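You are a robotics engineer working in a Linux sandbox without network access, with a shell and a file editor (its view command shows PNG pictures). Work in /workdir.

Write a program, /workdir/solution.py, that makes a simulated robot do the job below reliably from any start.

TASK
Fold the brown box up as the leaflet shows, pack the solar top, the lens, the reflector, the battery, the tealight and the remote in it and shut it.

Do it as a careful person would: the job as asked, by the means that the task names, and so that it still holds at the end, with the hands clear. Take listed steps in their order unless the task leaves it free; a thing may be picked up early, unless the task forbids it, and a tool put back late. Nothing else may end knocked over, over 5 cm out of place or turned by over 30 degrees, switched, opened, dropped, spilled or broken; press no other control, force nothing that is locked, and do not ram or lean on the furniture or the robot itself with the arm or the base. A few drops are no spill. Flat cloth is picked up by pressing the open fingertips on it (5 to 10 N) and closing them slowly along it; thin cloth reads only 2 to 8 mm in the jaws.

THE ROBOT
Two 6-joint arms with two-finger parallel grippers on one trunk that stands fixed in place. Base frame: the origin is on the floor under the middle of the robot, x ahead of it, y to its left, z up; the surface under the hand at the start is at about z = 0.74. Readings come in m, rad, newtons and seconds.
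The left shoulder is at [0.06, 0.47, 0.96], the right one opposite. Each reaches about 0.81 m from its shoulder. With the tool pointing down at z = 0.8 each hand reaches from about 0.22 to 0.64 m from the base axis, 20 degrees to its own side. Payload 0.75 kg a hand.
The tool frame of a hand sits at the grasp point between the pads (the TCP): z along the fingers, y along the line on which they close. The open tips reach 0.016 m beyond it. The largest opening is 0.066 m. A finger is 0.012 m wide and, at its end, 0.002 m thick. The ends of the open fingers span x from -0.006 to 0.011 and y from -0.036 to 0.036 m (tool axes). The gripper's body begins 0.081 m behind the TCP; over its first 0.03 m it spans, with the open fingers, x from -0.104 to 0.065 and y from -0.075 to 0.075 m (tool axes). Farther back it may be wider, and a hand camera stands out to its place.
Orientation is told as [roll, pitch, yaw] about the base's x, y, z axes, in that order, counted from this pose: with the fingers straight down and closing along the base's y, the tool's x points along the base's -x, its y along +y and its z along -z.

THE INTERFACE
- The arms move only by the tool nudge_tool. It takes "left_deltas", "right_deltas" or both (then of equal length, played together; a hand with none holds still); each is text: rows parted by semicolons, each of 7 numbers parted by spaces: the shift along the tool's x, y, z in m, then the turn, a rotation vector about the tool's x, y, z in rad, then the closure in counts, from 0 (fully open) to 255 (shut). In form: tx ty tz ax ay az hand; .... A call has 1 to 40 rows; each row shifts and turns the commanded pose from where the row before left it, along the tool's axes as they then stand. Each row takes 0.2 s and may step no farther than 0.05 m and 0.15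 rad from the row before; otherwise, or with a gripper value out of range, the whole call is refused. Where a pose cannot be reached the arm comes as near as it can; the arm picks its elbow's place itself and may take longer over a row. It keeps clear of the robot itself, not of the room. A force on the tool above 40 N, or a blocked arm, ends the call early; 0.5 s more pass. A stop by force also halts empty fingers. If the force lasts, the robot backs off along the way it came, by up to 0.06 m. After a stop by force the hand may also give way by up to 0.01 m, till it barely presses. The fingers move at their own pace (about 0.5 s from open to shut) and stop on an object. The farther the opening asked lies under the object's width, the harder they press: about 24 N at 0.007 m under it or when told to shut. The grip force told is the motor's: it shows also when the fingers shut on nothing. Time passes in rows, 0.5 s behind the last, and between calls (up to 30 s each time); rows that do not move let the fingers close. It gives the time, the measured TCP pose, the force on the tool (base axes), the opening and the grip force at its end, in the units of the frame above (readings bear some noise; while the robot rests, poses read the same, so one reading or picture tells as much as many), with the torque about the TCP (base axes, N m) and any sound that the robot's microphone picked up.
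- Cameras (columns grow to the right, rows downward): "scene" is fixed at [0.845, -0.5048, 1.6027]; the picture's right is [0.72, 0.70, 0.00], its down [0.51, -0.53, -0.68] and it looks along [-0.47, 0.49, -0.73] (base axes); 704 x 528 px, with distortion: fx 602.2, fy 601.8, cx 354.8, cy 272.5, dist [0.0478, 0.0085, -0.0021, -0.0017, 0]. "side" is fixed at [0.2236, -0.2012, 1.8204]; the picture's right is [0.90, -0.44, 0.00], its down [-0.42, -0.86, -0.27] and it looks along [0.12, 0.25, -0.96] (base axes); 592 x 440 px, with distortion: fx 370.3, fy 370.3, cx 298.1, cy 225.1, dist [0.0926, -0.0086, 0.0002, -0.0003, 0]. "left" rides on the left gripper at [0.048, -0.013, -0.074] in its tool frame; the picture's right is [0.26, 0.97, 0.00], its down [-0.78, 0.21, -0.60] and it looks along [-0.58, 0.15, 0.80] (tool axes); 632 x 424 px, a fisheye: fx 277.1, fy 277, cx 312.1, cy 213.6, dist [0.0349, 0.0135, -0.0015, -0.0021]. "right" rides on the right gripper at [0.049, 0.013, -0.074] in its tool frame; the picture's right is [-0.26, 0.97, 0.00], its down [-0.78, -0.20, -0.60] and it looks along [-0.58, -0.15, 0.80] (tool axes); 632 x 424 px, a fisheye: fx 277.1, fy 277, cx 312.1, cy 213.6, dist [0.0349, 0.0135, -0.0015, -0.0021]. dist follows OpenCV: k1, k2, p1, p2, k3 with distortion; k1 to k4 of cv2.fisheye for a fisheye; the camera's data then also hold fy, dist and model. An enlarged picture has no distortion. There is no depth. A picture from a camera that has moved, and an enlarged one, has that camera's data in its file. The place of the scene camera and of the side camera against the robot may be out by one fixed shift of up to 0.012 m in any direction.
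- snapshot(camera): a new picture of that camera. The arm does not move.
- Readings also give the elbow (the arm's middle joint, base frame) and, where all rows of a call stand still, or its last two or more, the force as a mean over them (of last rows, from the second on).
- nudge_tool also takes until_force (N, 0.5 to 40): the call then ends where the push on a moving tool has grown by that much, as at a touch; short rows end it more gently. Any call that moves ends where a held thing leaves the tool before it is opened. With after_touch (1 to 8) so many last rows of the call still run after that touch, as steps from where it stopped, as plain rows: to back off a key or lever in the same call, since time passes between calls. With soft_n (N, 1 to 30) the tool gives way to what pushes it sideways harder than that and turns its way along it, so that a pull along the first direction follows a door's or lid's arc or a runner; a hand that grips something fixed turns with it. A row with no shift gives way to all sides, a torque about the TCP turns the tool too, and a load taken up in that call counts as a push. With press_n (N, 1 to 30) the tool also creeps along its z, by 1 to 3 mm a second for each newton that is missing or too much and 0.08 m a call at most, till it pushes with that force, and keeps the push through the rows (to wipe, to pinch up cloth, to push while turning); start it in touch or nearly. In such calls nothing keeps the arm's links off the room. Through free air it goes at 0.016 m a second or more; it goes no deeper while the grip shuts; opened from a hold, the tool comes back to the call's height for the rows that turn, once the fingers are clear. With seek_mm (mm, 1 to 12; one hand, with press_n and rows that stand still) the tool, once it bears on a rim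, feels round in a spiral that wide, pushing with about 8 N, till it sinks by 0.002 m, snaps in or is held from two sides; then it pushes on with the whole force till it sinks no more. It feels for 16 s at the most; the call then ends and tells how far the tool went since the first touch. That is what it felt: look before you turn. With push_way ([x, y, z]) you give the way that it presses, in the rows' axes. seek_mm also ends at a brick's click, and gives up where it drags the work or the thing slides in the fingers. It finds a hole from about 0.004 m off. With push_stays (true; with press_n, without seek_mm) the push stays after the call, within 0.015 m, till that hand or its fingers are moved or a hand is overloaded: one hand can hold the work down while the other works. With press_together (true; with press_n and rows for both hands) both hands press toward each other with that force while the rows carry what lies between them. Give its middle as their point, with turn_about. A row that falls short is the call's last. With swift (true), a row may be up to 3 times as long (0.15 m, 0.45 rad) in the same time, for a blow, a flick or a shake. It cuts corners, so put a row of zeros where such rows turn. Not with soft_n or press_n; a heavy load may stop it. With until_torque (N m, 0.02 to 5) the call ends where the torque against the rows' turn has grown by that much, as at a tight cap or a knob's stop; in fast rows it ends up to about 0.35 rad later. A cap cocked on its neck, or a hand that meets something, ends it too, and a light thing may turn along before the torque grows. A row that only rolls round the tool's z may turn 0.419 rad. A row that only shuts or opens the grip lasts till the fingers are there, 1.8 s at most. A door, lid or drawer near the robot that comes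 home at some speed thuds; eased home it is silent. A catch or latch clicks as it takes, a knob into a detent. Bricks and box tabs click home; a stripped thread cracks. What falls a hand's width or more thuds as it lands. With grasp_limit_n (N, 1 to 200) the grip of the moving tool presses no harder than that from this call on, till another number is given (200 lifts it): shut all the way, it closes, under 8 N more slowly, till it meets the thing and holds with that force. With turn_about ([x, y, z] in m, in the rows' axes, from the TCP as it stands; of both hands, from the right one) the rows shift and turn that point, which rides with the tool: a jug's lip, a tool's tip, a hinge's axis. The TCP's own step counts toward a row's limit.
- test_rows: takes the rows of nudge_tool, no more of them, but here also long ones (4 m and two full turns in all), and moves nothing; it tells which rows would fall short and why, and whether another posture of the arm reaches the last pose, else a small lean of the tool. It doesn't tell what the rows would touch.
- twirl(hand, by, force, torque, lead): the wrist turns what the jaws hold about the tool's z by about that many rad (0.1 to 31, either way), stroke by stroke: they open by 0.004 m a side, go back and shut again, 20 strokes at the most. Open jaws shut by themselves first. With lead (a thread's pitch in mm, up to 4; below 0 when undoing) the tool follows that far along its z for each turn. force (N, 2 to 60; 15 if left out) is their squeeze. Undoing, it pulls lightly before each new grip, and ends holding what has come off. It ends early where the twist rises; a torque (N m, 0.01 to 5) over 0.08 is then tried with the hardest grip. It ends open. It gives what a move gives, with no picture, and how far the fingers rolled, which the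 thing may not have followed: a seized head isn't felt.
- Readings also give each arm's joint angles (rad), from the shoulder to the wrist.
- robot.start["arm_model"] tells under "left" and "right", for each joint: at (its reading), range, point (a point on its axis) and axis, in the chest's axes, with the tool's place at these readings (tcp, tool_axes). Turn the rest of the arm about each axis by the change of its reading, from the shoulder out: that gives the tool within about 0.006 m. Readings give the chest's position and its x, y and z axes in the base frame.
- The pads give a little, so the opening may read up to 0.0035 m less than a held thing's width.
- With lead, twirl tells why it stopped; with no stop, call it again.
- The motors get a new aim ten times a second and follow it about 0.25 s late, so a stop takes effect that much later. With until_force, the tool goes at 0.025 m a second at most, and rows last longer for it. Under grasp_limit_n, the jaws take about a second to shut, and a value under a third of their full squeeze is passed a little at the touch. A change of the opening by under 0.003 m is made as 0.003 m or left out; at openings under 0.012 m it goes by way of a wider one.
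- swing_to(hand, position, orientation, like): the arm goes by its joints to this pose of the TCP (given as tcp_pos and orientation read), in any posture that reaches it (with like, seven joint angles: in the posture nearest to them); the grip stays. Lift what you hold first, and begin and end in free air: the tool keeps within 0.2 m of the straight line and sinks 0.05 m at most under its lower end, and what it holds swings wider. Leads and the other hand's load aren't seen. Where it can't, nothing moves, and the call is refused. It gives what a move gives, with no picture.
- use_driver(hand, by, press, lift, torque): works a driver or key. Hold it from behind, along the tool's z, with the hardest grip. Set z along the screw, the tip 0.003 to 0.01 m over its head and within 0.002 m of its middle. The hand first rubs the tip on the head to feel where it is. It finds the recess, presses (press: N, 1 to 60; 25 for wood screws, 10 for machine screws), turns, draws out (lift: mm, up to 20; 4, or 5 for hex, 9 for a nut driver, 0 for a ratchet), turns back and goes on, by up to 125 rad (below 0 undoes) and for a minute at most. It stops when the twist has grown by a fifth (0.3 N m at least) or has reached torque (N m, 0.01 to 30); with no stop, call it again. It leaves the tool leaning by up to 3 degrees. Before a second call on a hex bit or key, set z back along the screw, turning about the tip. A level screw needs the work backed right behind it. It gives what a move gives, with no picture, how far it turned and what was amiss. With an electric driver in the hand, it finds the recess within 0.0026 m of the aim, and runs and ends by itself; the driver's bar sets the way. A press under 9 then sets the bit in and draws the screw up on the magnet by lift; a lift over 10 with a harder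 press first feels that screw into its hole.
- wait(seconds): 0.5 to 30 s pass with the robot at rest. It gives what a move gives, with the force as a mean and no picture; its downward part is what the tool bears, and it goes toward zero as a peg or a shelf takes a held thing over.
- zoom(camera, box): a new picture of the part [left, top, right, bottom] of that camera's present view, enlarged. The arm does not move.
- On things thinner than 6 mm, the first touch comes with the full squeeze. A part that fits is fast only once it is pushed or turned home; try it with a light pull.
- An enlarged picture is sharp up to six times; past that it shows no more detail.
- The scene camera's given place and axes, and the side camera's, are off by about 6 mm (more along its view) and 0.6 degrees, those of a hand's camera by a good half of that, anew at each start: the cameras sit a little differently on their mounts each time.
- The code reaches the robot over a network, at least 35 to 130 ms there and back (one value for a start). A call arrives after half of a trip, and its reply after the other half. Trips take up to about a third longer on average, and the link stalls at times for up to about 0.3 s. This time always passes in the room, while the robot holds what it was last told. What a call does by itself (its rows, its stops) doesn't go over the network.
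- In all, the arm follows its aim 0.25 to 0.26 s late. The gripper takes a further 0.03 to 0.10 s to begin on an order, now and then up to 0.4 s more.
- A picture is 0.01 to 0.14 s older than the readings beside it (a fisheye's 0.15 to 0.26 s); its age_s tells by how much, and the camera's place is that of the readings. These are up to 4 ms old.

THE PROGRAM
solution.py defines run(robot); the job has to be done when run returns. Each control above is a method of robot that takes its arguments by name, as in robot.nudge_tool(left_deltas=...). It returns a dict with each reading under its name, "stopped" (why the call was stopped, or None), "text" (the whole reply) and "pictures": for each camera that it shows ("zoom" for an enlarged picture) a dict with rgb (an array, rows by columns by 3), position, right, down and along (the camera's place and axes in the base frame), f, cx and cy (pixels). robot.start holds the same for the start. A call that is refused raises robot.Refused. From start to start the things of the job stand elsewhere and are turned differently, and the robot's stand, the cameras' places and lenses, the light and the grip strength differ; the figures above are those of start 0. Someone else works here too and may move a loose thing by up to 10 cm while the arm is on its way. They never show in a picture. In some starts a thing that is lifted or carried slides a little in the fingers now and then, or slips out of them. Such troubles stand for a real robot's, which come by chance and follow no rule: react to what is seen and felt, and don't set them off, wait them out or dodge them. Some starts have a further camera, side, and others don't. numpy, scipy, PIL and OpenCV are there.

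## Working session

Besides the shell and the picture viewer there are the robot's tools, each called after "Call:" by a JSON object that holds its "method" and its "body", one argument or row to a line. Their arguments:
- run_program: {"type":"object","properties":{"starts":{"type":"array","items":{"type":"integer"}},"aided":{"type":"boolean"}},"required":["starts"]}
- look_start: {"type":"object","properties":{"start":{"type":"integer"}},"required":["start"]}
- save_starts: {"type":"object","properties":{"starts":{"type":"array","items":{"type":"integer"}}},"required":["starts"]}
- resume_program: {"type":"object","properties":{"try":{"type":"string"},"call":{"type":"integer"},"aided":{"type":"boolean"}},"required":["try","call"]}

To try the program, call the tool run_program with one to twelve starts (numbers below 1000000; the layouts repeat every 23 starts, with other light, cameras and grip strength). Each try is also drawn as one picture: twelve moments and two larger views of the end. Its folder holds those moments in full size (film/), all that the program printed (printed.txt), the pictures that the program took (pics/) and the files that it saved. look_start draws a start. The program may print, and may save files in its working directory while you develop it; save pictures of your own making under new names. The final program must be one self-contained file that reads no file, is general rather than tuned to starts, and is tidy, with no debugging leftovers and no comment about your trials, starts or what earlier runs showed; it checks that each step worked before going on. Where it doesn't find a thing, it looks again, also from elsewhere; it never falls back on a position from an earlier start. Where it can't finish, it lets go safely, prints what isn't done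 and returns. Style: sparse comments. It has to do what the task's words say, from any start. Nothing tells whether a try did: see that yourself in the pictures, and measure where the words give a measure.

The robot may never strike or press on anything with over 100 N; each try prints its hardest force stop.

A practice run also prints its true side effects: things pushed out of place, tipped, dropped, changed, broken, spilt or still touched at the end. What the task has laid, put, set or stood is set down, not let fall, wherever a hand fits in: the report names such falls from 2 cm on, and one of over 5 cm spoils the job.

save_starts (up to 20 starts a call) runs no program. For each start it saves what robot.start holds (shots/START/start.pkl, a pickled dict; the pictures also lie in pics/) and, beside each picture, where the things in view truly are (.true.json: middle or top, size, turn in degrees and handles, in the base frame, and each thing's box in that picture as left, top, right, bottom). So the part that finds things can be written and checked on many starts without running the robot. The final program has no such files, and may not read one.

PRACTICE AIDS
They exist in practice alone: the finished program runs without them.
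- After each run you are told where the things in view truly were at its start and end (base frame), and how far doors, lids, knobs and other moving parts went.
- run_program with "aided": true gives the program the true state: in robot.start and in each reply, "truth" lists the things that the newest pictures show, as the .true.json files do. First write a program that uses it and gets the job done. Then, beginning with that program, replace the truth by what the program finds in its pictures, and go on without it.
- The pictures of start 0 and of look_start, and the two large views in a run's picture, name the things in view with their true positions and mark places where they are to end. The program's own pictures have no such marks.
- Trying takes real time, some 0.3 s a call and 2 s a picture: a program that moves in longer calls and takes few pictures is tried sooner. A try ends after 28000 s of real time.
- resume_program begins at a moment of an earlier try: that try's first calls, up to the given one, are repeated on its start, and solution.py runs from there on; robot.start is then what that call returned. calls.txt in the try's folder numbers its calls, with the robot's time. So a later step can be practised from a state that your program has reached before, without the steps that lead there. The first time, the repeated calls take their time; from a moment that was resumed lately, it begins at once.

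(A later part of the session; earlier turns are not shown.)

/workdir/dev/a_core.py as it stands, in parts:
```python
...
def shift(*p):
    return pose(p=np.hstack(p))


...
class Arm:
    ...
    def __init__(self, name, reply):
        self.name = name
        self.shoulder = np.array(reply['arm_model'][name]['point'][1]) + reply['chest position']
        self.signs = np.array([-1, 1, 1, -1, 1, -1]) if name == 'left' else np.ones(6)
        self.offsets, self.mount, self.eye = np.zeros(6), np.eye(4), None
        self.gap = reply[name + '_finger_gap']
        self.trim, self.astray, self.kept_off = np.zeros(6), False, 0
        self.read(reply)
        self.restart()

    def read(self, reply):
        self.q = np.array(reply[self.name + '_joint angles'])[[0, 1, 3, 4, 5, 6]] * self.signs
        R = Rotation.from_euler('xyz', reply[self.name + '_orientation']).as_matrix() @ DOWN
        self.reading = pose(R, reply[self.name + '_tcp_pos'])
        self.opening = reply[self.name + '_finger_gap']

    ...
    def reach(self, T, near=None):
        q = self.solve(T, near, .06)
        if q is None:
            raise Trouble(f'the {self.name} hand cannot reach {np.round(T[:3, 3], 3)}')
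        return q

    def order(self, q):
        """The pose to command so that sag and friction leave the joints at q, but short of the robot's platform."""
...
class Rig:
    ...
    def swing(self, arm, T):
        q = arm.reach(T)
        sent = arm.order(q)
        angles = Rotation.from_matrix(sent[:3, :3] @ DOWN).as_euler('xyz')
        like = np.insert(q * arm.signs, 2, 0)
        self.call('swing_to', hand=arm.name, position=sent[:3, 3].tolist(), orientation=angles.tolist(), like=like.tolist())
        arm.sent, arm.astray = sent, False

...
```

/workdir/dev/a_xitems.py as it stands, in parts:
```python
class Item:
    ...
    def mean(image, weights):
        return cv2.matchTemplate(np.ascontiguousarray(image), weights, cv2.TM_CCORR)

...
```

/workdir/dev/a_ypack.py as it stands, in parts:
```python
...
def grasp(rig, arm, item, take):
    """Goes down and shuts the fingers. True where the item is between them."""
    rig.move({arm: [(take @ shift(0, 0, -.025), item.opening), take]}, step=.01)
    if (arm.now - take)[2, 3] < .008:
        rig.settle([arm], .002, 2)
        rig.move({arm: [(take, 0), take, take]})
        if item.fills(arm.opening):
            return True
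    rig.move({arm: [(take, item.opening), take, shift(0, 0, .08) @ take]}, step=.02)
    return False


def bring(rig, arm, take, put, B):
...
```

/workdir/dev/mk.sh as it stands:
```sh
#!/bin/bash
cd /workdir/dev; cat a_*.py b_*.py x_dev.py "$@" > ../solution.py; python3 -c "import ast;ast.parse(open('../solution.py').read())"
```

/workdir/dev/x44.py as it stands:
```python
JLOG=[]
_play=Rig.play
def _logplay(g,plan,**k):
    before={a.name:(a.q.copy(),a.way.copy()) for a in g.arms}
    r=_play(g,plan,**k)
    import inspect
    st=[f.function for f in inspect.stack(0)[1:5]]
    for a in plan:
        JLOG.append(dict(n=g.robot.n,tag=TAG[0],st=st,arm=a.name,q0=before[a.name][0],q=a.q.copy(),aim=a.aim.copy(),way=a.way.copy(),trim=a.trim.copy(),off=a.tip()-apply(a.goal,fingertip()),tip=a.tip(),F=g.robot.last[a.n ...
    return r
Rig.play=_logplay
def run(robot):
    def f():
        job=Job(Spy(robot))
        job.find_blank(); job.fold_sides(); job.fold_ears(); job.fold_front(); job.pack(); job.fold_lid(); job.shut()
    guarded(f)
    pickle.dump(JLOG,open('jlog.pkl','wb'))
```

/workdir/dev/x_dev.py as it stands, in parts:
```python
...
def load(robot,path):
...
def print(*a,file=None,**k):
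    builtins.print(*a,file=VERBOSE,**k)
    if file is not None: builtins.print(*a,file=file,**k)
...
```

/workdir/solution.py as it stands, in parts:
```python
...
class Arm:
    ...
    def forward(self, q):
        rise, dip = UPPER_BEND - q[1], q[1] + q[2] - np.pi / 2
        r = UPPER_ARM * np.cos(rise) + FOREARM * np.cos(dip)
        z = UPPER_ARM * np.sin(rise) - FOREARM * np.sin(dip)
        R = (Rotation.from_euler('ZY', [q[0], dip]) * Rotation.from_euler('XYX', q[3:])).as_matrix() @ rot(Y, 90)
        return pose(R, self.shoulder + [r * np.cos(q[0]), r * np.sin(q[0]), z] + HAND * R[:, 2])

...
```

```bash
cd /workdir && cat > /tmp/pat.py <<'EOF'
import sys
for run in sys.argv[1:]:
    L=[l.split() for l in open(f'/workdir/runs/{run}/calls.txt') if l[0].isdigit()]
    t=[float(l[1]) for l in L]; s=''
    for i,l in enumerate(L):
        d=t[i]-t[i-1] if i else 0
        if i%100==0: s+=f'\n{i+1}: '
        s+={'wait':'w','snapshot':'S','swing_to':'@'}.get(l[3],'.' if d<1.0 else 'n')
    print(run,s)
EOF
python3 /tmp/pat.py 077_start112 079_start112 077_start111
python3 - <<'EOF'
import pickle,numpy as np,sys
sys.path.insert(0,'/workdir')
import solution as S
L=pickle.load(open('/workdir/runs/079_start112/jlog.pkl','rb'))
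a=object.__new__(S.Arm); a.shoulder=np.array([.06,.47,.96])
for e in L:
    if e['tag']=='tealight' and e['n']<538: print(e['n'],a.forward(e['q'])[:3,3].round(4),e['q'].round(3))
print(a.forward(np.array([0.419, 0.792, 1.346, 0.134, 0.749, -0.524])*[-1,1,1,-1,1,-1])[:3,3])
EOF
grep -n "stopped\|resync\|TEXT" runs/079_start112/verbose.txt | cut -c1-200
```

```text
077_start112 
1: .nnwSnwSnwSnwSnwSnwSnwSnwSnnwSnwSnwSnwSnwSnwSnwSnwSnnwSSnn..nnnnwSSnnnnnnwSSnn...nnnn.n.nnnnnnnwnnnn
101: nnwSSnnnnnnnwSSnnn.nnnn....nnnnnnnwnnnnnnwSSnnn...nnnnwSSnnnnnn.n.nnnnnnnnnnnnnnnnnwnwnwnnnnnwSSnn..
201: nnnnwSSnnn.nnnnwSSnnn.nnn.n.nnnnnnnnnnnnnnnnnwnwnwnnnnnwSSnn.nnnnwSSnn..nnnnnnnnnwnwnwnnn.nnnnnnwnwn
301: wnnnnwSSnnnnn.nnnnnnwnwnwnnn..nnnnnnwnwnwnnnnwSSnnnnnnwSSnnnnn.nnwnnnnnwSSnnnnnnn....nnnnnnnnnnnnnnn
401: nnnnwnnnnnnnnnnnwSSnn..nnnnwSSnn..nnnn.nnnnnnnnnwSSnn....nnnnwSSnwSnnn...wSn..nnwSn....nnnn...wSn..n
501: nwSn.nn.nnnn.n..wS.....wSn..nnwSn....nnnnn...wSn..nnwSn....nnnn....wSnnnwSnn....wSnnnwSnn....wSnnnwS
601: nn....wSn..nnnwSnn....wSnnnn
079_start112 
1: .nnwSnwSnwSnwSnwSnwSnwSnwSnnwSnwSnwSnwSnwSnwSnwSnwSnnwSSnn...nnnnnwSSnn..nnnnwSSnn...nnnn.n....nnnnn
101: nnwnnnnnnwSSnn....nnnnwSSnnn.nnn.n....nnnnnnnwnnnnnnwSSnn.nnnnwSSnn..nnnn.nnnnnnnnnnnnnnnnnnwnwnwnnn
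201: nnwSSnn..nnnnwSSnn.nnnnwSSnnn.nnnnn....nnnnnnnnnnnnnnnnnwnwnwnnnnnwSSnnn.nnnnwSSnn.nnn.nnnnnnwnwnwnn
301: n....nnnnnnwnwnwnnnnwSSnn.nnnnnnnnnwnwnwnnn..nnnnnnwnwnwnnnnwSSnn...nnnnwSSnn...nnn.nnwnnnnnwSSnnn..
401: nnnn.nnnnnnnnnnnnnnnnnnnwnnnnnnnnnnn@@wSSnn....nnnnwSSnn.nnnnwSSnwSnn.wSnnnwSnnnnnwSnnnwSn..nnnnwSnn
501: nwSn....nnnnwSnnnnwSn...nnnn....wSn.nnwSn..nnnnwSnnnwSn...nnnwSSnnnnnnnwSSnnnnnnn..nnnnn...nnnwnwnnn
601: nwSSnnnn....nnn.nnnnnnnnnnnnnnnnnwnwnwnnnnnwSSnnnnnnn.nnnnnn....nnnwnwnnnnwSSnnn..nn.n...nnnnnnnnnnn
701: nnnnnnwnwnwnnnnwSSnnnn...nnn.nnnnnnnnnnnnnnnwnwnwnnnnwSSnnnn.nnn.nnnnnwnnnnwSSnwSSnn.nnnnnnnnnnnnnnn
801: nnnnnn.nnnnwnnnnwSSnwSS
077_start111 
1: .nnwSnwSnwSnwSnwSnwSnwSnwSnnwSnwSnwSnwSnwSnwSnwSnwSnnwSSnn...nnnnwSSnn..nnnn@wSSnnnnnn..n...nnnnnnnw
101: nnnnnnwSSnn....nnnnwSSnnnnnnnnnnnnnnwnnnnnnwSSnn....nnnnwSSnn.nnnn.n.nnnnnnnnnnnnnnnnnwnwnwnnnnnwSSn
201: n.nnnnwSSnn....nnnnwSSnnn.nnnnnnnnnnnnnnnnnnnnnwnwnwnnnnnwSSnnnnnnwSSnnnnnnnnnnnwnwnwnnn.nnnnnnwnwnw
301: nnnnwSSnn.nnnnnnnnnwnwnwnnnnnnnnnwnwnwnnnnwSSnn.nnnnwSSnn..nnn..nnwnnnnnwSSnnn.nnn.nnnnnnnnnnnnnnnnn
401: nnnwnnnnnnnnnnn@@wSSnn....nnnnwSSnnnnnn.nnnnnnnnnnwSSnn.nn..nnwSSnwSnnwSnnnwSn...nnnwSnnwSnnwSn.nnwS
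501: n.nnnnwSnnnwSnnnnnn.wSnnnwSn.nnnnwSn.nnwSnnnnn..wSn.nnwSn....nnnwSSnn...nn.nnwSSnnnn.nnn.nnnnn....nn
601: nwnwnnnnwSSnnnn.nnn..n.nnnnnnnnnnnnnnnnnwnwnwnnnnnwSSnnnn.nnn.nnnnnnnnwnwnnnnwSSnnn....nnwSSnnn.nnnn
701: ...nnnnnnnnnnnnnnnnwnwnwnnnnwSSnnnnnnnnnnnn..nnnnnnnn.nwnwnwnnnnwSSnnnnnnn..nnnnnwnnnnwSSnwSSnn..nnn
801: nnnnnnnnnnnnnnnnnn.nnnnwnnnnwSSnwSS
527 [0.5558 0.2378 0.8557] [-0.407  0.62   1.365 -0.108  0.908  0.51 ]
528 [0.5548 0.2383 0.7974] [-0.407  0.712  1.412 -0.122  0.77   0.527]
529 [0.5515 0.2324 0.7948] [-0.415  0.719  1.408 -0.138  0.775  0.541]
530 [0.5552 0.2363 0.7977] [-0.41   0.719  1.396 -0.12   0.787  0.524]
531 [0.5513 0.2353 0.793 ] [-0.412  0.717  1.419 -0.133  0.764  0.536]
532 [0.5528 0.2343 0.7965] [-0.412  0.717  1.405 -0.133  0.78   0.536]
535 [0.5609 0.2271 0.7689] [-0.419  0.798  1.354 -0.134  0.745  0.527]
536 [0.5617 0.2296 0.7672] [-0.415  0.801  1.354 -0.131  0.744  0.539]
537 [0.5617 0.2307 0.7666] [-0.415  0.801  1.356 -0.124  0.742  0.534]
[0.56383069 0.2257104  0.77448503]
1:TEXT 1 nudge_tool left joints allow a turn about the tool's z of: [3.142, -2.793]
2:TEXT 1 nudge_tool right joints allow a turn about the tool's z of: [2.618, -3.316]
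149:TEXT 422 nudge_tool stopped in row 4 (left hand): the held thing left the tool; the commanded pose is now the measured one
150:stopped: stopped in row 4 (left hand): the held thing left the tool; the commanded pose is now the measured one
160:resync left [-0. -0.  0. -0. -0.  0.]
161:resync right [-0. -0.  0. -0. -0. -0.]
```

```bash
cd /workdir && python3 - <<'EOF'
import pickle,numpy as np
np.set_printoptions(linewidth=220,suppress=True,precision=0,formatter={'float':lambda v:f'{v:4.0f}'})
for run in '079_start112','079_start105':
    L=pickle.load(open(f'/workdir/runs/{run}/jlog.pkl','rb'))
    print(run)
    for arm in 'left','right':
        last=None; rows=[]
        for e in L:
            if e['arm']!=arm: continue
            if e['st'][0]=='travel':
                rows.append((e['n'],e['tag'],1000*(e['q']-e['aim']-e['trim'])))
        # mean bias of travel moves in blocks
        for i in range(0,len(rows),8):
            b=np.array([r[2] for r in rows[i:i+8]])
            print(arm,rows[i][0],rows[i][1][:14].ljust(14),'bias',b.mean(0),'sd',b.std(0))
EOF
```

```text
079_start112
left 2                bias [  -3   -4  -14   15    7   -4] sd [   4    4    5    5    5    4]
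left 109 creasing the n bias [   1   -5  -11   17    9   -2] sd [   3    4    5    3    5    5]
left 202 folding the fa bias [   2   -8   -8   19    8   -4] sd [   3    5    5    4    3    6]
left 277 moving the box bias [   1   -5  -16   19   11   -5] sd [   3    4    7    4    5    7]
left 376 creasing the f bias [   0   -3   -9    7    5   -3] sd [   2    6    8   11    5    8]
left 465 solar top      bias [  -2    0   -4    5    6   -4] sd [   2    2    2    3    3    3]
left 565 moving the box bias [  -3   -2   -6    3    6   -6] sd [   3    2    3    7    4    8]
left 659 creasing the n bias [  -3   -0   -7    3    9   -5] sd [   1    2    2    3    3    5]
left 775 raising the li bias [  -5   -2   -4    1   11   -4] sd [   2    5    3    8    6    7]
right 2                bias [  -4  -16   -3   16    3  -10] sd [   4    4    3    6    5    7]
right 109 creasing the n bias [  -1  -15   -4   14    0   -5] sd [   3    4    6    6    7    6]
right 202 folding the fa bias [   1  -16    1   19   -5  -11] sd [   5    4    4    3    3    6]
right 277 moving the box bias [   3  -14    3   18   -9   -7] sd [   4    3    4    4    4    4]
right 382 creasing the f bias [   3   -4   -2    6   -3   -2] sd [   4   11    4    6    6    5]
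right 575 creasing the f bias [   1    2   -2   -4   -0    3] sd [   2    3    2    3    3    2]
right 719 folding the fl bias [   4    4   -0   -4   -6    6] sd [   2    2    2    4    4    4]
079_start105
left 2                bias [  -2  -11   -1   12   -0   -4] sd [   4    3    2    5    3    5]
left 106 creasing the n bias [  -1  -16    7   17   -1   -6] sd [   3    3    2    2    3    2]
left 205 folding the fa bias [  -0  -14    9   17   -4   -8] sd [   2    2    6    2    6    3]
left 294 folding the fr bias [   0  -16   15   16   -8   -3] sd [   5    2    5    5    4    8]
left 397 creasing the f bias [   0   -3   -1   -0   -0    2] sd [   5    7    7    4    5    5]
left 482 lens           bias [   4    4   -4   -0    1    3] sd [   2    3    5    5    4    4]
left 572 remote         bias [   6    1   -7    1    1    5] sd [   3    4    5    5    6    6]
left 665 creasing the n bias [   5    4   -5    1   -0    5] sd [   4    3    3    2    6    6]
left 770 raising the li bias [   6    5    1    3   -6    2] sd [   4    5    5    7    3    9]
right 2                bias [  -7  -12   -4   17   -1  -22] sd [  10    3    7    6    7   14]
right 106 creasing the n bias [ -10  -12   -4   21    0  -23] sd [   9    4    6    6    8   12]
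right 205 folding the fa bias [  -9  -17    3   26   -4  -28] sd [  11    5    4    6    6   11]
right 314 folding the fr bias [ -12  -22    6   23   -4  -28] sd [   9    6    5    5    6   10]
right 390 creasing the f bias [  -1   -4   -3    0    2    0] sd [   2   12    3    8    4    8]
right 621 folding the fa bias [   5   -1    0   -2   -3    4] sd [   2    3    4    4    4    4]
right 768 raising the li bias [  10   -0    6   -3   -7    9] sd [   5    3    3    4    4   11]
```

```bash
cd /workdir && mkdir -p bak/dev_1300 && cp dev/*.py bak/dev_1300/ && python3 - <<'EOF'
p='dev/a_core.py'; s=open(p).read()
s=s.replace("""        self.trim, self.astray, self.kept_off = np.zeros(6), False, 0
""","""        self.trim, self.kept_off = np.zeros(6), 0
        self.astray = True  # the commanded pose isn't known till a swing has set it
""")
s=s.replace("""        q = arm.reach(T)
        sent = arm.order(q)
""","""        q, arm.trim = arm.reach(T), np.zeros(6)
        sent = arm.order(q)
""")
open(p,'w').write(s)
p='dev/a_ypack.py'; s=open(p).read()
s=s.replace("""shift(0, 0, .08) @ take]}, step=.02)
    return False
""","""shift(0, 0, .08) @ take]}, step=.02)
    arm.astray = True
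    return False
""")
open(p,'w').write(s)
EOF
diff -r dev bak/dev_1300 | grep -v '^Only'; dev/mk.sh x44.py
```

```text
diff -r dev/a_core.py bak/dev_1300/a_core.py
85,86c85
<         self.trim, self.kept_off = np.zeros(6), 0
<         self.astray = True  # the commanded pose isn't known till a swing has set it
---
>         self.trim, self.astray, self.kept_off = np.zeros(6), False, 0
174c173
<         q, arm.trim = arm.reach(T), np.zeros(6)
---
>         q = arm.reach(T)
diff -r dev/a_ypack.py bak/dev_1300/a_ypack.py
64d63
<     arm.astray = True
```

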